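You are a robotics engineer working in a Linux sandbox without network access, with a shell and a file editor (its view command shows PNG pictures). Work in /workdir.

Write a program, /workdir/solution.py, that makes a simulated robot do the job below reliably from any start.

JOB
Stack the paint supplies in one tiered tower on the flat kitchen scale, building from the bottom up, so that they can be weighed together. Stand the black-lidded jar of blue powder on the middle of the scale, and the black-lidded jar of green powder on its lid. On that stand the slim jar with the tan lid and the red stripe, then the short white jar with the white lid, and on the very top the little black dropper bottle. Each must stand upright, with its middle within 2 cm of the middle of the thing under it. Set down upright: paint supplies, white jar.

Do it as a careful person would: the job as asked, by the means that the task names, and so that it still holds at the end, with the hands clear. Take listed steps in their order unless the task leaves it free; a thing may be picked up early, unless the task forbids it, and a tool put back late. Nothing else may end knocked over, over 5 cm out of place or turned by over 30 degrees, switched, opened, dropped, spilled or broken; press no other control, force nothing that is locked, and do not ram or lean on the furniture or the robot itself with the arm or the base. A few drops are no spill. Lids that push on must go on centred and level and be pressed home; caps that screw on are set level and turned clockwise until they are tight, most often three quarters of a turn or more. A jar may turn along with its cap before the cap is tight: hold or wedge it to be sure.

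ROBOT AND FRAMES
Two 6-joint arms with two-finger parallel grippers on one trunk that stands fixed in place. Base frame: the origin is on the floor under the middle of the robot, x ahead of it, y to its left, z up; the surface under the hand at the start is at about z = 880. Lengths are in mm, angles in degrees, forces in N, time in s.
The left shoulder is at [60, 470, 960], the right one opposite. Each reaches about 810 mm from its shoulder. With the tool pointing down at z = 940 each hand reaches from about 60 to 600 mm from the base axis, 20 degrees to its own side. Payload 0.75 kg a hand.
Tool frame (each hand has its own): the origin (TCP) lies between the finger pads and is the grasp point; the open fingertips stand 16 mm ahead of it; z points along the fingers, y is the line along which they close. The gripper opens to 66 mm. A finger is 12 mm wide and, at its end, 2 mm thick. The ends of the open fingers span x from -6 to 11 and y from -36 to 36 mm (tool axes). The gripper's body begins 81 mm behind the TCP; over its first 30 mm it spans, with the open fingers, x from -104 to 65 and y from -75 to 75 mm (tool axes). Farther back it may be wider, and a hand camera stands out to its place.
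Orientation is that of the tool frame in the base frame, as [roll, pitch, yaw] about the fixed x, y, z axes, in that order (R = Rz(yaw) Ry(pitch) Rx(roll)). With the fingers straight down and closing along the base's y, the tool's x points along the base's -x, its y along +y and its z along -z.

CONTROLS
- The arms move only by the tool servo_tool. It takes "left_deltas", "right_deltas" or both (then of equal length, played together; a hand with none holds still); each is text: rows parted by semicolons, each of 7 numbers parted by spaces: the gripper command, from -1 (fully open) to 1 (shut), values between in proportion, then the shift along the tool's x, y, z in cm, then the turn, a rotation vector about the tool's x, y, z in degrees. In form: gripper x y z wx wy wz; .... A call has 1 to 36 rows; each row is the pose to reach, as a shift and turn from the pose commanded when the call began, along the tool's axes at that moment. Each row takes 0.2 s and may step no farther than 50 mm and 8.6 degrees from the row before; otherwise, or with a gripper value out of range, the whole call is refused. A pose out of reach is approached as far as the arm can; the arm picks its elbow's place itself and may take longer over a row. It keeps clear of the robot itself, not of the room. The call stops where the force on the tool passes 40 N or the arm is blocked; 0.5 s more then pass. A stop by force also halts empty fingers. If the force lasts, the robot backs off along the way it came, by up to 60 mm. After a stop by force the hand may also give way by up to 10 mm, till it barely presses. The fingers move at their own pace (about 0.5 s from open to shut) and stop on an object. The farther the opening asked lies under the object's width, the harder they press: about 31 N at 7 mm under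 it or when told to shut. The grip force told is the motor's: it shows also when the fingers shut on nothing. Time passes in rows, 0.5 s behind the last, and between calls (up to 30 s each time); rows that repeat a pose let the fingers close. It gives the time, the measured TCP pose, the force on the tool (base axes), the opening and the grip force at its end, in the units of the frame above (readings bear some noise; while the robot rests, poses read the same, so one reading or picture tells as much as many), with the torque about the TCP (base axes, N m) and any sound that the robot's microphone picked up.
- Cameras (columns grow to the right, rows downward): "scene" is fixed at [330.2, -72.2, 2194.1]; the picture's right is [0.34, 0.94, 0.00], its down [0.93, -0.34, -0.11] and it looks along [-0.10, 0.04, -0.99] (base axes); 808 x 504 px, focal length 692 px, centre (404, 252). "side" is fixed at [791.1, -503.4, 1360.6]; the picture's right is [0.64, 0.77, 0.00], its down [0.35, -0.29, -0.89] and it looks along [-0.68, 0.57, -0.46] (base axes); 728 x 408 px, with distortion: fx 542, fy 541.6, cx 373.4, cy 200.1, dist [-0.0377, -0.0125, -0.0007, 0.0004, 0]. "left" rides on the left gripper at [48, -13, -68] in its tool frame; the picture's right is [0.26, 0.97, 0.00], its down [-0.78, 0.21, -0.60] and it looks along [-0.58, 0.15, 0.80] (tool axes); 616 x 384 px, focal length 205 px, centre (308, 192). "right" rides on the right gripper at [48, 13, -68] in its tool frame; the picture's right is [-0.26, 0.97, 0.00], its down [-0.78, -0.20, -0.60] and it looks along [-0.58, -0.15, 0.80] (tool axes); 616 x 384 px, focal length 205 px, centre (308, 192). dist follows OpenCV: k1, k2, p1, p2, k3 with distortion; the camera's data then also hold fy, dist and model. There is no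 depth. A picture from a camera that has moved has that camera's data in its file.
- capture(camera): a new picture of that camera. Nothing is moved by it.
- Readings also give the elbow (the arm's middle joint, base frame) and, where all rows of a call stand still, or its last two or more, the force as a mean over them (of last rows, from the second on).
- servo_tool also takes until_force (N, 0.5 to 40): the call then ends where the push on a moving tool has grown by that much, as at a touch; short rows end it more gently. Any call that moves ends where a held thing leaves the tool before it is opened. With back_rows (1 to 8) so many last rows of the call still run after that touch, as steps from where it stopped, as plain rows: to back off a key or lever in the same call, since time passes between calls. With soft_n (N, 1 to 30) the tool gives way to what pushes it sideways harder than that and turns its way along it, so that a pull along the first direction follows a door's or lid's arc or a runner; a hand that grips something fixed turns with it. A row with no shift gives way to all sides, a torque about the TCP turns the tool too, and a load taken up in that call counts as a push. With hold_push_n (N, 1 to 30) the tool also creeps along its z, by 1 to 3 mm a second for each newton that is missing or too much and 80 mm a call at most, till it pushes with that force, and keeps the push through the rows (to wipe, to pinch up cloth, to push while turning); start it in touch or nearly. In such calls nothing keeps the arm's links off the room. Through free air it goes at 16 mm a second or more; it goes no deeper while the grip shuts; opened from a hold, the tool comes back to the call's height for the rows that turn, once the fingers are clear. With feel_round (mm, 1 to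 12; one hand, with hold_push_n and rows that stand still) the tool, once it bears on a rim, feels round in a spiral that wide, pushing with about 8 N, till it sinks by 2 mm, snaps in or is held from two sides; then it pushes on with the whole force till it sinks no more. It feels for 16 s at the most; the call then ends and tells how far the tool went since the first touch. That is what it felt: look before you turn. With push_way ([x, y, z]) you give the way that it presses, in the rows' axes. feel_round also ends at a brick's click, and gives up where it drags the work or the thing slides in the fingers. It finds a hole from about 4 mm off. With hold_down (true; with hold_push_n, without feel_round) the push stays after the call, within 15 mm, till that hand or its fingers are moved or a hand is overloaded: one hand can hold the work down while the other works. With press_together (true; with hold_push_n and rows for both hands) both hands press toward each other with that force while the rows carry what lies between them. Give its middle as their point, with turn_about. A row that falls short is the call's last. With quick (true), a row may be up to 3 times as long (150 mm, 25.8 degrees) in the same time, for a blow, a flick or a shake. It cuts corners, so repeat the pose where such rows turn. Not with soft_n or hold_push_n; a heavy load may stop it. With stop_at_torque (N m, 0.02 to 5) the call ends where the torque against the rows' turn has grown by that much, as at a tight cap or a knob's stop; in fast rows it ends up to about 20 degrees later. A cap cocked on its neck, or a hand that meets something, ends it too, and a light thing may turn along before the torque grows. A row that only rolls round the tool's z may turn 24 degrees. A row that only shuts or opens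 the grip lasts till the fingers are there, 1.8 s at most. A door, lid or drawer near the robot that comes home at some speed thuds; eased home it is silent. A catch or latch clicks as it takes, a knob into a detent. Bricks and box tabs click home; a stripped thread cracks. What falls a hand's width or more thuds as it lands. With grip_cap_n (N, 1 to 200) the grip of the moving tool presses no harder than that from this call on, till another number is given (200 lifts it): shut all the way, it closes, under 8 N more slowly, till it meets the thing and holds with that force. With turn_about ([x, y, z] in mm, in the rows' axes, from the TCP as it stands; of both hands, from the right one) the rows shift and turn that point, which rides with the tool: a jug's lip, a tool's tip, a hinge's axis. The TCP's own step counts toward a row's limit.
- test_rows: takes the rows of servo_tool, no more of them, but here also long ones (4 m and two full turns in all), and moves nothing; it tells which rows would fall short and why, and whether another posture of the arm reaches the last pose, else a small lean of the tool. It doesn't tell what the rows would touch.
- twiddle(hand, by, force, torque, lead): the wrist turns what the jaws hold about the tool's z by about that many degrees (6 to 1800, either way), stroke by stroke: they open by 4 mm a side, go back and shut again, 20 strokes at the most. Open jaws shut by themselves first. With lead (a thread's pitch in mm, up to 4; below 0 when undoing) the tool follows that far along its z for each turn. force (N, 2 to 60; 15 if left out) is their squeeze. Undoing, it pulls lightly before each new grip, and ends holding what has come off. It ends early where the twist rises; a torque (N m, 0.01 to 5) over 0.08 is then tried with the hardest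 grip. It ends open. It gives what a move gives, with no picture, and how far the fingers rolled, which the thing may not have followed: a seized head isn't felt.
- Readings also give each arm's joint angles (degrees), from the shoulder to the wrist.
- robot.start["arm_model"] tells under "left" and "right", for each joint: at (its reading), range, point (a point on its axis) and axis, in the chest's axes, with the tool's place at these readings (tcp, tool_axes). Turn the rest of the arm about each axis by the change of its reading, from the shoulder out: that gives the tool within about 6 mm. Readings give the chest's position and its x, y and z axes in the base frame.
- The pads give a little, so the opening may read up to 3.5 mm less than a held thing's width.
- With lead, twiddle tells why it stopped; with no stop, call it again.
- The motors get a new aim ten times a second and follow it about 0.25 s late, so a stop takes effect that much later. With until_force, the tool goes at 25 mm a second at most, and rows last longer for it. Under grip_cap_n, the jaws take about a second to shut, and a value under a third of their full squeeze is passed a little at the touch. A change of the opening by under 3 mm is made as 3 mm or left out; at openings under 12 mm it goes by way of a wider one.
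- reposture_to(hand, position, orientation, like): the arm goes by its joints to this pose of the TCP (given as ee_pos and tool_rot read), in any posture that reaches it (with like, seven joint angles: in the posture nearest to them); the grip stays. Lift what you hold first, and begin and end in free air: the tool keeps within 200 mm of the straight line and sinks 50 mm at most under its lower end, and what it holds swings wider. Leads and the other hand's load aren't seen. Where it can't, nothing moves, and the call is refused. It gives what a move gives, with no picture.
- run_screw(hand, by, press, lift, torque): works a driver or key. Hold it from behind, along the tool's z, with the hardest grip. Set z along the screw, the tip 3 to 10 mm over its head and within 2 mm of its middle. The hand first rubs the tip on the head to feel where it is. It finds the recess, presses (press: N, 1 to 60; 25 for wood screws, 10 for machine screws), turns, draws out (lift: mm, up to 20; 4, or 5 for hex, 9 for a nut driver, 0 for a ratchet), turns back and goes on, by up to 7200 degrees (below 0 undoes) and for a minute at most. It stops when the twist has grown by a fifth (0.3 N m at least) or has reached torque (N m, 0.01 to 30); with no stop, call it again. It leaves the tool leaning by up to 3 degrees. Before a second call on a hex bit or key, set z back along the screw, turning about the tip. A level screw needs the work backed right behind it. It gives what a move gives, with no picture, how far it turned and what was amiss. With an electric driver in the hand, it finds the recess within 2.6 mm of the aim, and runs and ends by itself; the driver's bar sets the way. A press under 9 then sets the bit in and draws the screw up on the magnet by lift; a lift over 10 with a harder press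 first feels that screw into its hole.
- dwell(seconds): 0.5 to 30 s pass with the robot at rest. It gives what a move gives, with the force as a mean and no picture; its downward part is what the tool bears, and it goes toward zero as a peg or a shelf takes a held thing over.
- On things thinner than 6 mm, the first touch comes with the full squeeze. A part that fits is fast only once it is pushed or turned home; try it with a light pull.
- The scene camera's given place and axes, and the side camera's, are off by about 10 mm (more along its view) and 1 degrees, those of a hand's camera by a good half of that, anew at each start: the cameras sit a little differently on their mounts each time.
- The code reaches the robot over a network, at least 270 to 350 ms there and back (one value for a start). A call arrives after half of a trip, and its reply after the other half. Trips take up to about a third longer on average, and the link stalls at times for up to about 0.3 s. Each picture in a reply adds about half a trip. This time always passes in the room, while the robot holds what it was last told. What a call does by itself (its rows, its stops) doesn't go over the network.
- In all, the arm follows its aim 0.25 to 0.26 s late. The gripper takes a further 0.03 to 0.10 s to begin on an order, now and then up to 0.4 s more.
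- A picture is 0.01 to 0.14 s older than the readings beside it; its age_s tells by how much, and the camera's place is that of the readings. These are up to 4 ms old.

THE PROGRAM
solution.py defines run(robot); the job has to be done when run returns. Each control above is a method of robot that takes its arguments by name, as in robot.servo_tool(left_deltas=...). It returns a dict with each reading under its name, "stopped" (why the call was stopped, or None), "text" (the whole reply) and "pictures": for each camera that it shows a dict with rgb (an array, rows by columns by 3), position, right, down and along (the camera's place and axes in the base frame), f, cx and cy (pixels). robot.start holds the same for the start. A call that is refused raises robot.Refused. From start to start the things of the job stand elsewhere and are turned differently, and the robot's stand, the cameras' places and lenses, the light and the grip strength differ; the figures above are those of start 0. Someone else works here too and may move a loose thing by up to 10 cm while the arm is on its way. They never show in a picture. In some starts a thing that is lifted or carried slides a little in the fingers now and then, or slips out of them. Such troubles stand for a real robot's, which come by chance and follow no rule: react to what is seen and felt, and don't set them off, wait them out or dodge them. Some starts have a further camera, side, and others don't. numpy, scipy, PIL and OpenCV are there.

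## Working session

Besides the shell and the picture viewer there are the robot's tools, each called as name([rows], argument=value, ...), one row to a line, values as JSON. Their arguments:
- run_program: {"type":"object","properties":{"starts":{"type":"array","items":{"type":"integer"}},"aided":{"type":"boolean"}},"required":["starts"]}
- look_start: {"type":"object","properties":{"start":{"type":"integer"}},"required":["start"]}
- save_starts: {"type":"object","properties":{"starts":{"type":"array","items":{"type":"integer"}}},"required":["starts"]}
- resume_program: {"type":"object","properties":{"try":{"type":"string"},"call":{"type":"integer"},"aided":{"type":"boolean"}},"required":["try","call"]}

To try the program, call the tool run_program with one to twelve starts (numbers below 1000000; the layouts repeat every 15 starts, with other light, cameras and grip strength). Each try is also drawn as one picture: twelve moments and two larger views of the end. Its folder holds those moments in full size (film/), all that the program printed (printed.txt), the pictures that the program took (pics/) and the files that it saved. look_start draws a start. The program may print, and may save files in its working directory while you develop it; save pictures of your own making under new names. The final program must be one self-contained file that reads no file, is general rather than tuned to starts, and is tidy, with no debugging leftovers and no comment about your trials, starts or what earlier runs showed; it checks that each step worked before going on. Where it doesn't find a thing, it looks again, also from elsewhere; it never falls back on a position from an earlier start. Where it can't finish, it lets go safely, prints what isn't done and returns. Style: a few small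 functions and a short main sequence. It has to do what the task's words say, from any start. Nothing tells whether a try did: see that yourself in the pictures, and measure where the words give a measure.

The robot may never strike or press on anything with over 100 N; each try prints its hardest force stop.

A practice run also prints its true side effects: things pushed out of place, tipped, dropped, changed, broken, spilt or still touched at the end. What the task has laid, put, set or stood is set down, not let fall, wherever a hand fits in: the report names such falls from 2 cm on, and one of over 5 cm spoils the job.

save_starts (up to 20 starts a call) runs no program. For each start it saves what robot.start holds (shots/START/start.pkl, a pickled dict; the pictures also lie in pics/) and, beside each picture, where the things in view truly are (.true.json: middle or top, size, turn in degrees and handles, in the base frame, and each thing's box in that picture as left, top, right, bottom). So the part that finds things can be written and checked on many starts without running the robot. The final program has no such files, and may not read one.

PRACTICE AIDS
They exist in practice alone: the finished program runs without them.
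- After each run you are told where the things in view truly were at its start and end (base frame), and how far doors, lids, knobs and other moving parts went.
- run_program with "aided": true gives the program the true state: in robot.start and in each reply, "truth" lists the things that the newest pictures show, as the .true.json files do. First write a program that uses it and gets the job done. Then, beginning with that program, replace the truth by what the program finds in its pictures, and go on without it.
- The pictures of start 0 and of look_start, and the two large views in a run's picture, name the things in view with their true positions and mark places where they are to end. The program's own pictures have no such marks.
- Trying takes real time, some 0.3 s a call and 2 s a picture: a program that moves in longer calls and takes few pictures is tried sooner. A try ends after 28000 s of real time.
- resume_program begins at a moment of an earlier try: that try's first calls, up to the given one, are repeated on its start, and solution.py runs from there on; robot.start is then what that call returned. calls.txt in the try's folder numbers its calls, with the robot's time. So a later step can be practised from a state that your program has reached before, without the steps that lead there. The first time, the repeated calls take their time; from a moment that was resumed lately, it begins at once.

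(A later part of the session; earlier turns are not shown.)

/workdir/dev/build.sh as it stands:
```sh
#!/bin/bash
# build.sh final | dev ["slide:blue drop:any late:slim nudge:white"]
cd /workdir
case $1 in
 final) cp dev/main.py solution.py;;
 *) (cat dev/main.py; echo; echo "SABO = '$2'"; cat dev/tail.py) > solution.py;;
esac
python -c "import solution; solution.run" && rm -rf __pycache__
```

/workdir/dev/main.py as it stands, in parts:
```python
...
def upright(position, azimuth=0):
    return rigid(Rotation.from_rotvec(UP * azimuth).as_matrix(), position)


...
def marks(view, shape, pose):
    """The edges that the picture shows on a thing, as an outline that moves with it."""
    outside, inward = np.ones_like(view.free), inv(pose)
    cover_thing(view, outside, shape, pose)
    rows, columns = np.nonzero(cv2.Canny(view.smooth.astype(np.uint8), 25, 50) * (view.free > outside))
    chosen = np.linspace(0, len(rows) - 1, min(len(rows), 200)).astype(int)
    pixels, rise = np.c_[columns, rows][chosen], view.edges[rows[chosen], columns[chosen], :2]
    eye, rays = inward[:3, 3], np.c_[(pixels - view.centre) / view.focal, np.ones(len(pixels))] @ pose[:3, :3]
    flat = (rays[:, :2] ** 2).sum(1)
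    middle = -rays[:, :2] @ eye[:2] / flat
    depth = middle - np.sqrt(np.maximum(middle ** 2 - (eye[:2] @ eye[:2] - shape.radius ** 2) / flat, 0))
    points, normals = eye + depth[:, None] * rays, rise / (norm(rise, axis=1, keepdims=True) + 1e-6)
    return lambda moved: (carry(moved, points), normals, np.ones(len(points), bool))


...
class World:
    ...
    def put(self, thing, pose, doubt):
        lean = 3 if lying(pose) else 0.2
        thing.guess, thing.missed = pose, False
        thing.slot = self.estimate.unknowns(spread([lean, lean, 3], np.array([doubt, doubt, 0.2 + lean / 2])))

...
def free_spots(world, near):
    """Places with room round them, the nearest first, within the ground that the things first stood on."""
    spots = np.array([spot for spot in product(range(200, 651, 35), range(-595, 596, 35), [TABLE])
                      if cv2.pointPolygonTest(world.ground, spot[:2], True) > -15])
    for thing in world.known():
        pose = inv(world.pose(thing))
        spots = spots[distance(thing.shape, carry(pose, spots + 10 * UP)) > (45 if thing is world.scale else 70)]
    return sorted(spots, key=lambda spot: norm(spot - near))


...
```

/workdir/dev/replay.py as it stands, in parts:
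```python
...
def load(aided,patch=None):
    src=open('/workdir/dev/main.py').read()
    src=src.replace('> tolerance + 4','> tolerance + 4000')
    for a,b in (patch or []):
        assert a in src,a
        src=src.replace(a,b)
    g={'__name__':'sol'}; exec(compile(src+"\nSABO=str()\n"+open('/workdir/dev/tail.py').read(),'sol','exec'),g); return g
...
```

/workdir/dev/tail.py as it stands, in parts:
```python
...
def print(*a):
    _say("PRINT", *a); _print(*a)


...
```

```bash
cd /workdir && ls runs/025_start53 runs/025_start53/film | head -50; grep -ril latch runs/025_start53 | head
```

```text
runs/025_start53:
calls.txt
film
film.png
log.pkl
out.pkl
pics
printed.txt
solution.py
trace.txt

runs/025_start53/film:
00_0s.png
01_28s.png
02_54s.png
03_73s.png
04_88s.png
05_112s.png
06_129s.png
07_164s.png
08_188s.png
09_228s.png
10_274s.png
11_290s.png
```

View /workdir/runs/025_start53/film.png

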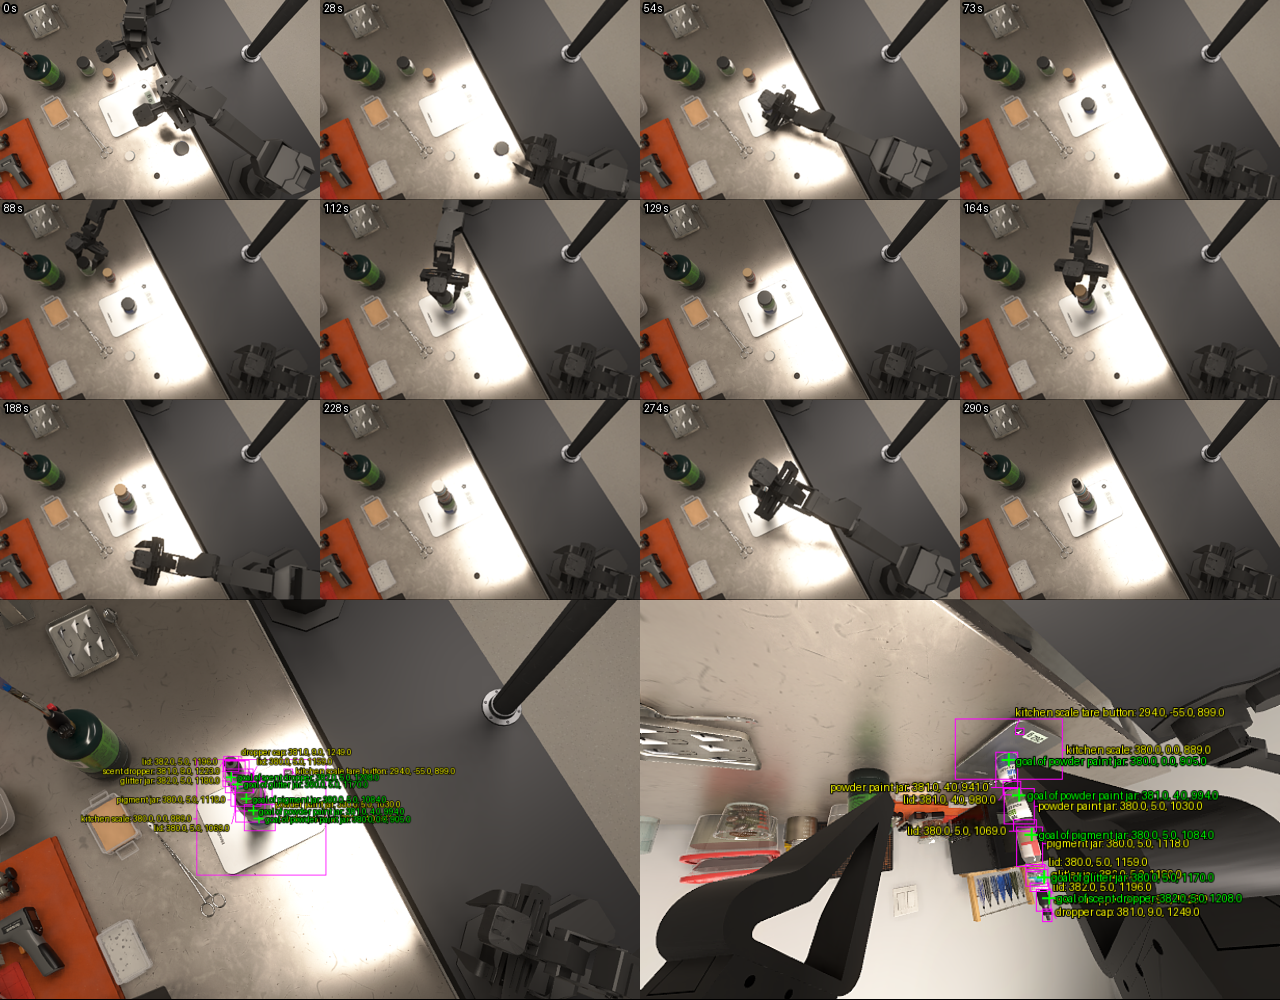

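```bash
cd /workdir && cat shots/8/pics/*scene*.true.json | python -c "
import sys,json
d=json.load(sys.stdin)
print(json.dumps(d)[:2500])"
```

```text
{"time_s": 0.0, "things": [{"name": "powder paint jar", "centre": [276.0, 233.0, 923.0], "size": [56.0, 56.0, 86.0], "yaw": -40.0, "tilt": 0, "foot_top_z": [880.0, 966.0], "box": [455, 329, 489, 363]}, {"name": "kitchen scale", "centre": [380.0, 0.0, 889.0], "size": [170.0, 220.0, 18.0], "yaw": -90.0, "tilt": 0, "foot_top_z": [880.0, 898.0], "box": [283, 216, 421, 343]}, {"name": "powder paint jar", "centre": [469.0, -228.0, 923.0], "size": [56.0, 56.0, 86.0], "yaw": -15.0, "tilt": 0, "foot_top_z": [880.0, 966.0], "box": [231, 192, 265, 227]}, {"name": "lid", "centre": [276.0, 233.0, 962.0], "size": [47.0, 47.0, 15.0], "yaw": -40.0, "tilt": 0, "foot_top_z": [954.0, 969.0], "box": [460, 323, 489, 352]}, {"name": "pigment jar", "centre": [401.0, -148.0, 921.0], "size": [40.0, 40.0, 83.0], "yaw": -152.0, "tilt": 0, "foot_top_z": [880.0, 963.0], "box": [287, 209, 312, 236]}, {"name": "lid", "centre": [469.0, -228.0, 962.0], "size": [47.0, 47.0, 15.0], "yaw": -15.0, "tilt": 0, "foot_top_z": [954.0, 969.0], "box": [229, 183, 256, 210]}, {"name": "glitter jar", "centre": [460.0, 170.0, 897.0], "size": [39.0, 39.0, 34.0], "yaw": -90.0, "tilt": 0, "foot_top_z": [880.0, 914.0], "box": [357, 370, 378, 388]}, {"name": "lid", "centre": [401.0, -148.0, 962.0], "size": [36.0, 36.0, 9.0], "yaw": -152.0, "tilt": 0, "foot_top_z": [957.0, 966.0], "box": [286, 200, 306, 219]}, {"name": "scent dropper", "centre": [400.0, 280.0, 902.0], "size": [22.0, 22.0, 44.0], "yaw": -90.0, "tilt": 0, "foot_top_z": [880.0, 924.0], "box": [424, 402, 437, 415]}, {"name": "lid", "centre": [460.0, 170.0, 913.0], "size": [35.0, 35.0, 9.0], "yaw": -90.0, "tilt":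 0, "foot_top_z": [908.0, 917.0], "box": [357, 364, 377, 384]}, {"name": "kitchen scale tare button", "centre": [294.0, -55.0, 899.0], "handles": [[294.0, -55.0, 901.0]], "moves": "slides", "axis": [0.0, 0.0, -1.0], "now": -0.0, "shut_open": [0.0, 2.0], "box": [369, 226, 379, 235]}, {"name": "dropper cap", "centre": [400.0, 280.0, 928.0], "size": [19.0, 18.0, 18.0], "yaw": -90.0, "tilt": 0, "foot_top_z": [919.0, 938.0], "box": [426, 400, 436, 411]}, {"name": "bead string", "centre": [535.0, 335.0, 896.0], "size": [8.0, 49.0, 8.0], "yaw": -89.0, "tilt": 0, "foot_top_z": [892.0, 900.0], "box": [372, 471, 397, 491]}, {"name": "locking forceps", "centre": [544.0, 42.0, 886.0], "size": [182.0, 31.0, 5.0], "yaw": -76.0, "tilt": 3, "foot_top_z": [879.0, 893.0], "box": [249, 318, 329, 380]}, {"name": "gas valve knob", "centre": [611.0, -232.0, 107
```

```bash
cd /workdir && cat dev/tail.py | cut -c1-200
```

```text
# ================================================================ development wrapper
import pickle as _pickle, sys as _sys, traceback as _tb
_LOG = []; _TRUTH = {}; _TXT = []
_NAMES = {"kitchen scale": "kitchen scale", "blue powder jar": "powder paint jar", "green powder jar": "powder paint jar",
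          "slim jar": "pigment jar", "white jar": "glitter jar", "dropper bottle": "scent dropper"}
np.set_printoptions(precision=1, suppress=True, linewidth=200)


def _IDX():
    return _LOG[-1][2].get("_i", len(_LOG) - 1) if isinstance(_LOG[-1][2], dict) else len(_LOG) - 1


def _say(*a):
    _TXT.append(f"[{_IDX()}] " + " ".join(str(x) for x in a))


class _Rec:
    def __init__(s, robot):
        s.robot, s.start, s.Refused = robot, robot.start, robot.Refused
        _LOG.append(("start", {}, dict(robot.start)))

    def __getattr__(s, name):
        def call(**kw):
            try:
                r = getattr(s.robot, name)(**kw)
            except s.Refused as e:
                _LOG.append((name, kw, str(e))); _say("REFUSED", name, e); raise
            r = dict(r)
            if r.get("pictures"):
                r["pictures"] = {k: dict(v, rgb=np.asarray(v["rgb"], np.uint8)) for k, v in r["pictures"].items()}
            _LOG.append((name, kw, r))
            if r.get("truth") and r.get("pictures"):
                _TRUTH["now"] = r["truth"]
            if r.get("stopped"):
                _say("stopped", r["stopped"][:70])
            return r
        return call


def _true(thing, near):
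    c = [t for t in _TRUTH.get("now", []) if t["name"] == _NAMES[thing.name]]
    if not c:
        return None
    if near is None:
        t = max(c, key=lambda t: t["centre"][1] * (1 if "blue" in thing.name else -1) - 100 * (t["foot_top_z"][0] - 880))
    else:
        t = min(c, key=lambda t: norm(np.r_[t["centre"][:2], t["foot_top_z"][0]] - near))
    return t


def _err(thing, p):
    t = _true(thing, p)
    return "" if t is None else f"err {p - np.r_[t['centre'][:2], t['foot_top_z'][0]]} tilt {t['tilt']}"


_fit, _sight, _add, _hold, _pick, _glide, _grip, _run, _find, _adopt = fit, World.sight, Estimate.add, Hand.check_hold, pick, Hand.glide, Hand.grip, run, find, adopt
_QUIET = []


def adopt(world, views, source, thing, pose):
    r = _adopt(world, views, source, thing, pose); _QUIET.append((round(float(r), 2), views.index(source), "" if standing(pose) else "L" if lying(pose) else "I", pose[:3, 3].round().astype(int).tolist


def find(world, views, thing, needed):
    _QUIET.append((-9,)); _find(world, views, thing, needed); best = sorted(_QUIET[:-1] if thing.guess is not None else _QUIET, reverse=True)[:3]; n = len(_QUIET); _QUIET.clear()
    _say("FIND", thing.name, "NOT" if thing.guess is None else _err(thing, world.pose(thing)[:3, 3]), n, best)


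_LAST = {}; _OUT = {}


def fit(view, *a):
    r = _fit(view, *a); _LAST.update(support=r[2], pose=r[0], expected=a[2])
    px = view.project(a[1](r[0])[0]); (_OUT.setdefault(view.index, []) if not _QUIET else []).append((px, sample(a[0], px) > .99, r[2])); return r


def _add2(self, *a):
    r = _add(self, *a); _LAST["misfit"] = r; return r


def _sight2(self, view, thing, search=2):
    _LAST.clear(); r = _sight(self, view, thing, search)
    if _LAST and not _QUIET:
        _say(f"  sight {view.label} {thing.name[:7]} {'NEG' if r < 0 else 'ok'} s={_LAST['support']:.2f} chi={_LAST.get('misfit', -1):.1f} d={norm(_LAST['pose'][:3, 3]):.0f}",
             "miss", difference(_LAST['pose'], _LAST['expected'])[3:], _err(thing, self.pose(thing)[:3, 3]))
    return r


_view_init = View.__init__


def _view2(self, picture):
    _view_init(self, picture); self.label = _LOG[-1][1].get("camera", "start"); self.index = _IDX()


View.__init__ = _view2


def _hold2(self, view):
    _LAST.clear(); thing = self.load
    try:
        _hold(self, view)
    finally:
        p = self.pose() @ self.held
        _say(f"  hold {thing.name[:7]} open={self.opening} s={_LAST.get('support', -1):.2f} foot", p[:3, 3], "in", self.held[:3, 3], "lean", np.degrees(p[:2, 2]), _err(thing, p[:3, 3]))


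def pick(world, p):
    g = p.grasp; T = world.pose(p.thing) @ g; t = world.tower()
    _say("PLAN", p.thing.name, p.hand.side, "cost %.1f height %.0f tilt %.0f" % (p.cost, g[2, 3], -np.degrees(np.arcsin(g[2, 2]))), "q", np.degrees(p.hand.joints_for(T)), "spot", p.place[:3, 3], "RELA
         "offs", np.array([world.offset(a, b) for a, b in zip(t[1:], t)]))
    _pick(world, p)


def _glide2(self, target, *a, **k):
    before = difference(target, self.pose()); r = _glide(self, target, *a, **k); m = difference(target, self.pose())
    R = upright((0, 0, 0), np.arctan2(-target[0, 1], target[1, 1]))[:3, :3]
    _say("  glide", before[3:] @ R, "left", m[3:] @ R, np.degrees(m[:3]) @ R, "q", np.degrees(self.joints)[3:], "F", _LOG[-1][2].get(self.side + "_wrist_force"))
    return r


def _grip2(self, squeeze):
    _grip(self, squeeze); _say("  grip", squeeze, self.opening)


_swing = Hand.swing


def _swing2(self, target):
    _swing(self, target); m = difference(self.forward(target)[0], self.forward(self.angles())[0]); _say("  swing left", m[3:], np.degrees(m[:3]), "q", np.degrees(self.joints))


Hand.swing = _swing2
World.sight, Estimate.add, Hand.check_hold, Hand.glide, Hand.grip = _sight2, _add2, _hold2, _glide2, _grip2
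_print = print


def print(*a):
    _say("PRINT", *a); _print(*a)


_take, _deliver, _reach = Hand.take, deliver, Hand.reach
_S = {}


def _due(kind, thing):
    k = (kind, thing.name.split()[0])
    if k in _S.get("todo", []):
        _S["todo"].remove(k); return True


def _take2(self, thing, pose, height):
    _take(self, thing, pose, height); rng = _S.get("rng")
    if _due("slide", thing):
        room = thing.shape.height - height
        d, a = rng.uniform(.35, .6) * room, rng.uniform(-10, 6); _say("SABO slide", thing.name, round(d, 1), round(a, 1))
        self.grip(-1); T = shifted(self.pose(), d * UP) @ rigid(Rotation.from_euler("y", a, degrees=True).as_matrix())
        self.glide(T, 5); self.glide(T, 5); self.grip(1)


def deliver(world, hand, spot, under=None):
    rng = _S.get("rng")
    if _due("drop", hand.load):
        a = rng.uniform(-25, 25); b = rng.uniform(-25, 25); _say("SABO drop", hand.load.name, round(a), round(b))
        hand.glide(shifted(hand.pose(), -50 * UP) @ rigid(Rotation.from_euler("yz", [a, b], degrees=True).as_matrix())); hand.grip(-1); hand.glide(shifted(hand.pose(), 50 * UP)); hand.grip(1)
    if _due("late", hand.load):
        _say("SABO late drop", hand.load.name); a, b = hand.angles(), hand.joints_for(beside(hand, hand.held, spot, hand.foot()))
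        hand.swing(a + rng.uniform(.3, 1) * (b - a)); hand.grip(-1); hand.grip(1)
    _deliver(world, hand, spot, under)


def _pick3(world, p):
    if _due("nudge", p.thing):
        a, r = _S["rng"].uniform(0, 6.28), _S["rng"].uniform(15, 70); _say("SABO nudge", p.thing.name, round(r))
        world.put(p.thing, shifted(world.pose(p.thing), r * np.array([np.cos(a), np.sin(a), 0])), 2)
    _pick2(world, p)


Hand.take, _pick2, pick = _take2, pick, _pick3


def run(robot, save=True):
    rec = _Rec(robot)
    _S["rng"] = rng = np.random.default_rng(int(abs(np.asarray(robot.start["pictures"]["scene"]["rgb"], float).sum())))
    _S["todo"] = [(k, n if n != "any" else str(rng.choice(["blue", "green", "slim", "white", "dropper"]))) for k, n in (s.split(":") for s in SABO.split())]
    try:
        _run(rec)
        rec.capture(camera="scene")
    except Exception:
        _say(_tb.format_exc()); _print(_tb.format_exc()[-600:])
    if save:
        _pickle.dump(_LOG, open("log.pkl", "wb")); _pickle.dump(_OUT, open("out.pkl", "wb")); open("trace.txt", "w").write("\n".join(_TXT))
```

```bash
cd /workdir && dev/build.sh dev "drop:any slide:any" && tail -c 300 solution.py | head -3; df -h /workdir | tail -1
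```

```text
  try:
        _run(rec)
        rec.capture(camera="scene")
/dev/vda        252G  9.3G   72G  12% /
```

run_program(starts=[1,3,5,7,12,21], aided=true)

```text
start 1: the program ran to its end; ended at 370 s after 213 calls; force stops 0; side effects: none; picture: runs/026_start1/film.png
truly, at the start (base frame, mm): powder paint jar middle [256.0, 303.0, 923.0], turned -121.0 degrees; kitchen scale middle [406.0, 15.0, 889.0], turned -1.0 degrees; powder paint jar middle [322.0, -145.0, 923.0], turned 9.0 degrees; lid middle [256.0, 303.0, 962.0], turned -121.0 degrees; pigment jar middle [249.0, -165.0, 921.0], turned -153.0 degrees; lid middle [322.0, -145.0, 962.0], turned 9.0 degrees; glitter jar middle [460.0, 220.0, 897.0], turned -90.0 degrees; lid middle [249.0, -165.0, 962.0], turned -152.0 degrees; scent dropper middle [400.0, 330.0, 902.0], turned -90.0 degrees; lid middle [460.0, 220.0, 913.0], turned -90.0 degrees; dropper cap middle [400.0, 330.0, 928.0], turned -90.0 degrees; teaspoon middle [485.0, -470.0, 887.0], turned -82.0 degrees; jig middle [532.0, -450.0, 887.0], turned -85.0 degrees; jig middle [539.0, -517.0, 887.0], turned -81.0 degrees; jig middle [563.0, -448.0, 887.0], turned -89.0 degrees; locking forceps middle [544.0, 92.0, 886.0], turned -76.0 degrees
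truly, at the end (base frame, mm): powder paint jar middle [407.0, 10.0, 941.0], turned -133.0 degrees; kitchen scale middle [406.0, 15.0, 889.0], turned -1.0 degrees; powder paint jar middle [406.0, 9.0, 1030.0], turned 22.0 degrees; lid middle [407.0, 10.0, 980.0], turned -133.0 degrees; pigment jar middle [405.0, 12.0, 1118.0], turned -157.0 degrees; lid middle [406.0, 10.0, 1069.0], turned 22.0 degrees; glitter jar middle [405.0, 12.0, 1180.0], turned -113.0 degrees; lid middle [405.0, 12.0, 1159.0], turned -157.0 degrees; scent dropper middle [403.0, 16.0, 1223.0], turned 41.0 degrees; lid middle [405.0, 12.0, 1196.0], turned -113.0 degrees; teaspoon middle [485.0, -470.0, 887.0], turned -82.0 degrees; dropper cap middle [403.0, 16.0, 1249.0], turned 41.0 degrees; bead string middle [535.0, 385.0, 896.0], turned -89.0 degrees; bead string middle [536.0, 394.0, 896.0], turned -89.0 degrees; bead string middle [535.0, 381.0, 888.0], turned -89.0 degrees; bead string middle [537.0, 390.0, 888.0], turned -89.0 degrees
truly, parts that move: forceps ring handle turns from 0 (shut) to 24 (open) degrees: 0 at the start, 0 to 0 on the way, 0 at the end; kitchen scale tare button slides from 0 (shut) to 2 (open) mm: -0 at the start, -0 to -0 on the way, -0 at the end; powder box latch turns from 0 (shut) to 115 (open) degrees: 115 at the start, 115 to 115 on the way, 115 at the end; gas valve knob turns from 0 (shut) to 180 (open) degrees: 90 at the start, 90 to 90 on the way, 90 at the end; igniter button slides from 0 (shut) to 5 (open) mm: -0 at the start, -0 to -0 on the way, -0 at the end
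the dropper bottle is not in the hand
The tower is complete.

start 3: the program ran to its end; ended at 596 s after 341 calls; force stops 0; side effects: none; picture: runs/026_start3/film.png
truly, at the start (base frame, mm): powder paint jar middle [306.0, 321.0, 923.0], turned 59.0 degrees; kitchen scale middle [380.0, 50.0, 889.0], turned -90.0 degrees; powder paint jar middle [379.0, -96.0, 923.0], turned -94.0 degrees; lid middle [306.0, 321.0, 962.0], turned 59.0 degrees; pigment jar middle [259.0, -109.0, 921.0], turned -100.0 degrees; lid middle [379.0, -96.0, 962.0], turned -94.0 degrees; glitter jar middle [460.0, 220.0, 897.0], turned -90.0 degrees; lid middle [259.0, -109.0, 962.0], turned -100.0 degrees; scent dropper middle [400.0, 330.0, 902.0], turned -90.0 degrees; lid middle [460.0, 220.0, 913.0], turned -90.0 degrees; dropper cap middle [400.0, 330.0, 928.0], turned -90.0 degrees; teaspoon middle [485.0, -470.0, 887.0], turned -82.0 degrees; kitchen scale tare button middle [294.0, -5.0, 899.0], slid to -0.0 (shut 0.0, open 2.0); jig middle [532.0, -450.0, 887.0], turned -85.0 degrees; jig middle [539.0, -517.0, 887.0], turned -81.0 degrees; jig middle [563.0, -448.0, 887.0], turned -89.0 degrees
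truly, at the end (base frame, mm): powder paint jar middle [381.0, 48.0, 941.0], turned 42.0 degrees; kitchen scale middle [380.0, 50.0, 889.0], turned -90.0 degrees; powder paint jar middle [378.0, 46.0, 1030.0], turned -88.0 degrees; lid middle [381.0, 48.0, 980.0], turned 42.0 degrees; pigment jar middle [377.0, 47.0, 1118.0], turned -106.0 degrees; lid middle [378.0, 46.0, 1069.0], turned -88.0 degrees; glitter jar middle [376.0, 47.0, 1180.0], turned 44.0 degrees; lid middle [376.0, 47.0, 1159.0], turned -106.0 degrees; scent dropper middle [373.0, 50.0, 1223.0], turned -115.0 degrees; lid middle [376.0, 47.0, 1196.0], turned 44.0 degrees; dropper cap middle [373.0, 50.0, 1249.0], turned -115.0 degrees; kitchen scale tare button middle [294.0, -5.0, 899.0], slid to -0.0 (shut 0.0, open 2.0); teaspoon middle [485.0, -470.0, 887.0], turned -82.0 degrees; bead string middle [535.0, 385.0, 896.0], turned -89.0 degrees; bead string middle [536.0, 394.0, 896.0], turned -89.0 degrees; bead string middle [535.0, 381.0, 888.0], turned -89.0 degrees
truly, parts that move: kitchen scale tare button slides from 0 (shut) to 2 (open) mm: -0 at the start, -0 to -0 on the way, -0 at the end; forceps ring handle turns from 0 (shut) to 24 (open) degrees: 0 at the start, 0 to 0 on the way, 0 at the end; powder box latch turns from 0 (shut) to 115 (open) degrees: 115 at the start, 115 to 115 on the way, 115 at the end; gas valve knob turns from 0 (shut) to 180 (open) degrees: 90 at the start, 90 to 90 on the way, 90 at the end; igniter button slides from 0 (shut) to 5 (open) mm: -0 at the start, -0 to -0 on the way, -0 at the end
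the blue powder jar has slid far in the hand
the white jar is not in the hand
the white jar has slid far in the hand
The tower is complete.

start 5: the program ran to its end; ended at 372 s after 218 calls; force stops 0; side effects: none; picture: runs/026_start5/film.png
truly, at the start (base frame, mm): powder paint jar middle [336.0, 262.0, 923.0], turned 176.0 degrees; kitchen scale middle [364.0, -8.0, 889.0], turned 89.0 degrees; powder paint jar middle [424.0, -168.0, 923.0], turned -165.0 degrees; lid middle [336.0, 262.0, 962.0], turned 176.0 degrees; pigment jar middle [335.0, -220.0, 921.0], turned -170.0 degrees; lid middle [424.0, -168.0, 962.0], turned -165.0 degrees; glitter jar middle [460.0, 170.0, 897.0], turned -90.0 degrees; lid middle [335.0, -220.0, 962.0], turned -170.0 degrees; scent dropper middle [400.0, 280.0, 902.0], turned -90.0 degrees; lid middle [460.0, 170.0, 913.0], turned -90.0 degrees; dropper cap middle [400.0, 280.0, 928.0], turned -90.0 degrees; kitchen scale tare button middle [451.0, 46.0, 899.0], slid to -0.0 (shut 0.0, open 2.0); gas valve knob middle [611.0, -232.0, 1076.0], turned to 90.0 degrees (shut 0.0, open 180.0); igniter button middle [612.0, -269.0, 1096.0], slid to -0.0 (shut 0.0, open 5.0); gas torch middle [619.0, -262.0, 1109.0], turned -75.0 degrees; locking forceps middle [544.0, 42.0, 886.0], turned -76.0 degrees
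truly, at the end (base frame, mm): powder paint jar middle [364.0, -5.0, 941.0], turned 153.0 degrees; kitchen scale middle [364.0, -8.0, 889.0], turned 89.0 degrees; powder paint jar middle [363.0, -5.0, 1030.0], turned -145.0 degrees; lid middle [364.0, -5.0, 980.0], turned 153.0 degrees; pigment jar middle [361.0, -3.0, 1118.0], turned 170.0 degrees; lid middle [363.0, -5.0, 1069.0], turned -145.0 degrees; glitter jar middle [362.0, -2.0, 1180.0], turned -112.0 degrees; lid middle [361.0, -3.0, 1159.0], turned 170.0 degrees; scent dropper middle [361.0, 1.0, 1223.0], turned -117.0 degrees; lid middle [362.0, -2.0, 1196.0], turned -112.0 degrees; dropper cap middle [361.0, 1.0, 1249.0], turned -117.0 degrees; bead string middle [535.0, 335.0, 896.0], turned -89.0 degrees; bead string middle [536.0, 344.0, 896.0], turned -89.0 degrees; skirt collar pack middle [535.0, 396.0, 897.0], turned -89.0 degrees; bead string middle [535.0, 331.0, 888.0], turned -89.0 degrees; bead string middle [537.0, 349.0, 888.0], turned -89.0 degrees
truly, parts that move: kitchen scale tare button slides from 0 (shut) to 2 (open) mm: -0 at the start, -0 to -0 on the way, -0 at the end; gas valve knob turns from 0 (shut) to 180 (open) degrees: 90 at the start, 90 to 90 on the way, 90 at the end; igniter button slides from 0 (shut) to 5 (open) mm: -0 at the start, -0 to -0 on the way, -0 at the end; bead box lid turns from 0 (shut) to 110 (open) degrees: -0 at the start, -0 to -0 on the way, -0 at the end; forceps ring handle turns from 0 (shut) to 24 (open) degrees: 0 at the start, 0 to 0 on the way, 0 at the end; powder box latch turns from 0 (shut) to 115 (open) degrees: 115 at the start, 115 to 115 on the way, 115 at the end
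the slim jar is not in the hand
The tower is complete.

start 7: the program ran to its end; ended at 436 s after 240 calls; force stops 0; side effects: none; picture: runs/026_start7/film.png
truly, at the start (base frame, mm): powder paint jar middle [411.0, 259.0, 923.0], turned 90.0 degrees; kitchen scale middle [447.0, -19.0, 889.0], turned 23.0 degrees; powder paint jar middle [464.0, -274.0, 923.0], turned 117.0 degrees; lid middle [411.0, 259.0, 962.0], turned 90.0 degrees; pigment jar middle [364.0, -303.0, 921.0], turned 72.0 degrees; lid middle [464.0, -274.0, 962.0], turned 117.0 degrees; glitter jar middle [560.0, 170.0, 897.0], turned -90.0 degrees; lid middle [364.0, -303.0, 962.0], turned 72.0 degrees; scent dropper middle [500.0, 280.0, 902.0], turned -90.0 degrees; lid middle [560.0, 170.0, 913.0], turned -90.0 degrees; kitchen scale tare button middle [531.0, -77.0, 899.0], slid to -0.0 (shut 0.0, open 2.0); dropper cap middle [500.0, 280.0, 928.0], turned -90.0 degrees; gas valve knob middle [711.0, -232.0, 1076.0], turned to 90.0 degrees (shut 0.0, open 180.0); igniter button middle [712.0, -269.0, 1096.0], slid to -0.0 (shut 0.0, open 5.0); gas torch middle [719.0, -262.0, 1109.0], turned -75.0 degrees; locking forceps middle [644.0, 42.0, 886.0], turned -76.0 degrees
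truly, at the end (base frame, mm): powder paint jar middle [449.0, -20.0, 941.0], turned 70.0 degrees; kitchen scale middle [447.0, -19.0, 889.0], turned 23.0 degrees; powder paint jar middle [449.0, -24.0, 1030.0], turned 140.0 degrees; lid middle [449.0, -20.0, 980.0], turned 70.0 degrees; pigment jar middle [446.0, -30.0, 1118.0], turned 92.0 degrees; lid middle [449.0, -24.0, 1069.0], turned 140.0 degrees; glitter jar middle [448.0, -32.0, 1180.0], turned 121.0 degrees; lid middle [446.0, -30.0, 1159.0], turned 92.0 degrees; scent dropper middle [443.0, -28.0, 1223.0], turned -119.0 degrees; lid middle [448.0, -32.0, 1196.0], turned 121.0 degrees; dropper cap middle [443.0, -28.0, 1249.0], turned -119.0 degrees
truly, parts that move: kitchen scale tare button slides from 0 (shut) to 2 (open) mm: -0 at the start, -0 to -0 on the way, -0 at the end; gas valve knob turns from 0 (shut) to 180 (open) degrees: 90 at the start, 90 to 90 on the way, 90 at the end; igniter button slides from 0 (shut) to 5 (open) mm: -0 at the start, -0 to -0 on the way, -0 at the end; forceps ring handle turns from 0 (shut) to 24 (open) degrees: 0 at the start, 0 to 0 on the way, 0 at the end; powder box latch turns from 0 (shut) to 115 (open) degrees: 115 at the start, 115 to 115 on the way, 115 at the end
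the white jar is not in the hand
The tower is complete.

start 12: the program ran to its end; ended at 404 s after 235 calls; force stops 0; side effects: none; picture: runs/026_start12/film.png
truly, at the start (base frame, mm): powder paint jar middle [387.0, 363.0, 923.0], turned -49.0 degrees; kitchen scale middle [417.0, 37.0, 889.0], turned -103.0 degrees; powder paint jar middle [494.0, -135.0, 923.0], turned 70.0 degrees; lid middle [387.0, 363.0, 962.0], turned -49.0 degrees; pigment jar middle [382.0, -164.0, 921.0], turned -92.0 degrees; lid middle [494.0, -135.0, 962.0], turned 70.0 degrees; glitter jar middle [510.0, 220.0, 897.0], turned -90.0 degrees; lid middle [382.0, -164.0, 962.0], turned -92.0 degrees; scent dropper middle [450.0, 330.0, 902.0], turned -90.0 degrees; lid middle [510.0, 220.0, 913.0], turned -90.0 degrees; dropper cap middle [450.0, 330.0, 928.0], turned -90.0 degrees; kitchen scale tare button middle [321.0, 2.0, 899.0], slid to -0.0 (shut 0.0, open 2.0); teaspoon middle [535.0, -470.0, 887.0], turned -82.0 degrees; jig middle [582.0, -450.0, 887.0], turned -85.0 degrees; bronze powder box lid middle [350.0, -750.0, 881.0], turned -90.0 degrees; locking forceps middle [594.0, 92.0, 886.0], turned -76.0 degrees
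truly, at the end (base frame, mm): powder paint jar middle [422.0, 38.0, 941.0], turned -80.0 degrees; kitchen scale middle [417.0, 37.0, 889.0], turned -103.0 degrees; powder paint jar middle [424.0, 39.0, 1030.0], turned 86.0 degrees; lid middle [422.0, 38.0, 980.0], turned -80.0 degrees; pigment jar middle [427.0, 37.0, 1118.0], turned -170.0 degrees; lid middle [424.0, 39.0, 1069.0], turned 86.0 degrees; glitter jar middle [425.0, 39.0, 1180.0], turned -109.0 degrees; lid middle [427.0, 37.0, 1159.0], turned -170.0 degrees; scent dropper middle [422.0, 42.0, 1223.0], turned -120.0 degrees; lid middle [425.0, 40.0, 1196.0], turned -109.0 degrees; dropper cap middle [422.0, 42.0, 1249.0], turned -120.0 degrees; kitchen scale tare button middle [321.0, 2.0, 899.0], slid to -0.0 (shut 0.0, open 2.0)
truly, parts that move: kitchen scale tare button slides from 0 (shut) to 2 (open) mm: -0 at the start, -0 to -0 on the way, -0 at the end; forceps ring handle turns from 0 (shut) to 24 (open) degrees: 0 at the start, 0 to 0 on the way, 0 at the end; powder box latch turns from 0 (shut) to 115 (open) degrees: 115 at the start, 115 to 115 on the way, 115 at the end; gas valve knob turns from 0 (shut) to 180 (open) degrees: 90 at the start, 90 to 90 on the way, 90 at the end; igniter button slides from 0 (shut) to 5 (open) mm: -0 at the start, -0 to -0 on the way, -0 at the end
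the blue powder jar is not in the hand
the right hand's move ended early: stopped in row 8 (right hand): the held thing left the tool; the commanded pose is now the measured one
The tower is complete.

start 21: the program ran to its end; ended at 436 s after 257 calls; force stops 0; side effects: none; picture: runs/026_start21/film.png
truly, at the start (base frame, mm): powder paint jar middle [276.0, 182.0, 923.0], turned 6.0 degrees; kitchen scale middle [323.0, -56.0, 889.0], turned -88.0 degrees; powder paint jar middle [477.0, -202.0, 923.0], turned -71.0 degrees; lid middle [276.0, 182.0, 962.0], turned 6.0 degrees; pigment jar middle [346.0, -218.0, 921.0], turned -48.0 degrees; lid middle [477.0, -202.0, 962.0], turned -71.0 degrees; glitter jar middle [460.0, 170.0, 897.0], turned -90.0 degrees; lid middle [346.0, -218.0, 962.0], turned -48.0 degrees; scent dropper middle [400.0, 280.0, 902.0], turned -90.0 degrees; lid middle [460.0, 170.0, 913.0], turned -90.0 degrees; kitchen scale tare button middle [239.0, -114.0, 899.0], slid to -0.0 (shut 0.0, open 2.0); dropper cap middle [400.0, 280.0, 928.0], turned -90.0 degrees; locking forceps middle [544.0, 42.0, 886.0], turned -76.0 degrees; bead string middle [535.0, 335.0, 896.0], turned -89.0 degrees; forceps ring handle middle [556.0, 64.0, 885.0], turned to 0.0 degrees (shut 0.0, open 24.0); bead string middle [535.0, 331.0, 888.0], turned -89.0 degrees
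truly, at the end (base frame, mm): powder paint jar middle [325.0, -59.0, 941.0], turned -7.0 degrees; kitchen scale middle [323.0, -56.0, 889.0], turned -88.0 degrees; powder paint jar middle [324.0, -58.0, 1030.0], turned -56.0 degrees; lid middle [325.0, -59.0, 980.0], turned -7.0 degrees; pigment jar middle [324.0, -59.0, 1118.0], turned -32.0 degrees; lid middle [324.0, -58.0, 1069.0], turned -56.0 degrees; glitter jar middle [326.0, -60.0, 1180.0], turned -116.0 degrees; lid middle [324.0, -59.0, 1159.0], turned -32.0 degrees; scent dropper middle [325.0, -57.0, 1223.0], turned -123.0 degrees; lid middle [326.0, -60.0, 1196.0], turned -116.0 degrees; kitchen scale tare button middle [239.0, -114.0, 899.0], slid to -0.0 (shut 0.0, open 2.0); dropper cap middle [325.0, -57.0, 1249.0], turned -123.0 degrees; bead string middle [535.0, 335.0, 896.0], turned -89.0 degrees; bead string middle [536.0, 344.0, 896.0], turned -89.0 degrees; skirt collar pack middle [535.0, 396.0, 897.0], turned -89.0 degrees; bead string middle [535.0, 331.0, 888.0], turned -89.0 degrees
truly, parts that move: kitchen scale tare button slides from 0 (shut) to 2 (open) mm: -0 at the start, -0 to -0 on the way, -0 at the end; forceps ring handle turns from 0 (shut) to 24 (open) degrees: 0 at the start, 0 to 0 on the way, 0 at the end; gas valve knob turns from 0 (shut) to 180 (open) degrees: 90 at the start, 90 to 90 on the way, 90 at the end; igniter button slides from 0 (shut) to 5 (open) mm: -0 at the start, -0 to -0 on the way, -0 at the end; powder box latch turns from 0 (shut) to 115 (open) degrees: 115 at the start, 115 to 115 on the way, 115 at the end
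the blue powder jar has slid far in the hand
the dropper bottle is not in the hand
The tower is complete.
```

```bash
cd /workdir && export OMP_NUM_THREADS=1 OPENBLAS_NUM_THREADS=1 && python - <<'E'
p='dev/main.py'; s=open(p).read()
def rep(a,b):
    global s
    assert s.count(a)==1,a
    s=s.replace(a,b)
rep('''    """The edges that the picture shows on a thing, as an outline that moves with it."""''',
    '''    """The edges that the picture shows on a thing, as an outline that moves with it; None if they are too few."""''')
rep('''(view.free > outside))
    chosen =''','''(view.free > outside))
    if len(rows) < 12:
        return None
    chosen =''')
rep('''spot[:2], True) > -15])
''','''spot[:2], True) > -15]).reshape(-1, 3)
''')
open(p,'w').write(s)
E
cp dev/main.py dev/main_v10.py; diff dev/main_v9.py dev/main.py; awk 'length>120' dev/main.py | wc -l
dev/build.sh final; python -m pyflakes solution.py 2>&1 | head; grep -nE "open\(|pickle|truth|SABO|#" solution.py; wc -l solution.py
python - <<'E'
import sys; sys.path.insert(0,'/workdir')
import numpy as np, solution as S
w=S.World(); w.put(w.scale,S.upright((380,0,880)),2)
import cv2
w.ground=cv2.convexHull(np.float32([[3000,0]])); print(S.free_spots(w,np.array([150,0,880])))
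w.ground=cv2.convexHull(np.float32([[250,300],[460,200],[380,-250],[250,-200]])); print(len(S.free_spots(w,np.array([150,0,880]))))
E
rm -rf __pycache__
```

```text
287c287
<     """The edges that the picture shows on a thing, as an outline that moves with it."""
---
>     """The edges that the picture shows on a thing, as an outline that moves with it; None if they are too few."""
290a291,292
>     if len(rows) < 12:
>         return None
838c840
<                       if cv2.pointPolygonTest(world.ground, spot[:2], True) > -15])
---
>                       if cv2.pointPolygonTest(world.ground, spot[:2], True) > -15]).reshape(-1, 3)
0
python3.13: No module named pyflakes
27:# ---------------------------------------------------------------- poses
77:# ---------------------------------------------------------------- the things
93:# The heights to grip at are listed from the best down.
94:# Bands are lines round the side: their height, their radius, and 1 if it is brighter above them or else -1.
140:# ---------------------------------------------------------------- outlines in pictures
326:# ---------------------------------------------------------------- what is known
442:# ---------------------------------------------------------------- the robot
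471:        self.shoulder, self.limits[2, 0] = self.pivots[1], np.radians(18)  # The elbow is never quite straightened.
472:        # The unknowns are the tool's offset, each joint's offset, and how far three joints sag.
671:                if outline is not rim:  # The rim alone is too coarse a measure.
674:        self.marks, self.held = None, shifted(self.held, down / 2)  # It may hang that low.
681:# ---------------------------------------------------------------- planning
889:# ---------------------------------------------------------------- finding things
998:    elif world.scale in evidence:  # Pushed along its straight sides, it still fits a little where it was.
1020:# ---------------------------------------------------------------- the steps
1154 solution.py
[]
30
```

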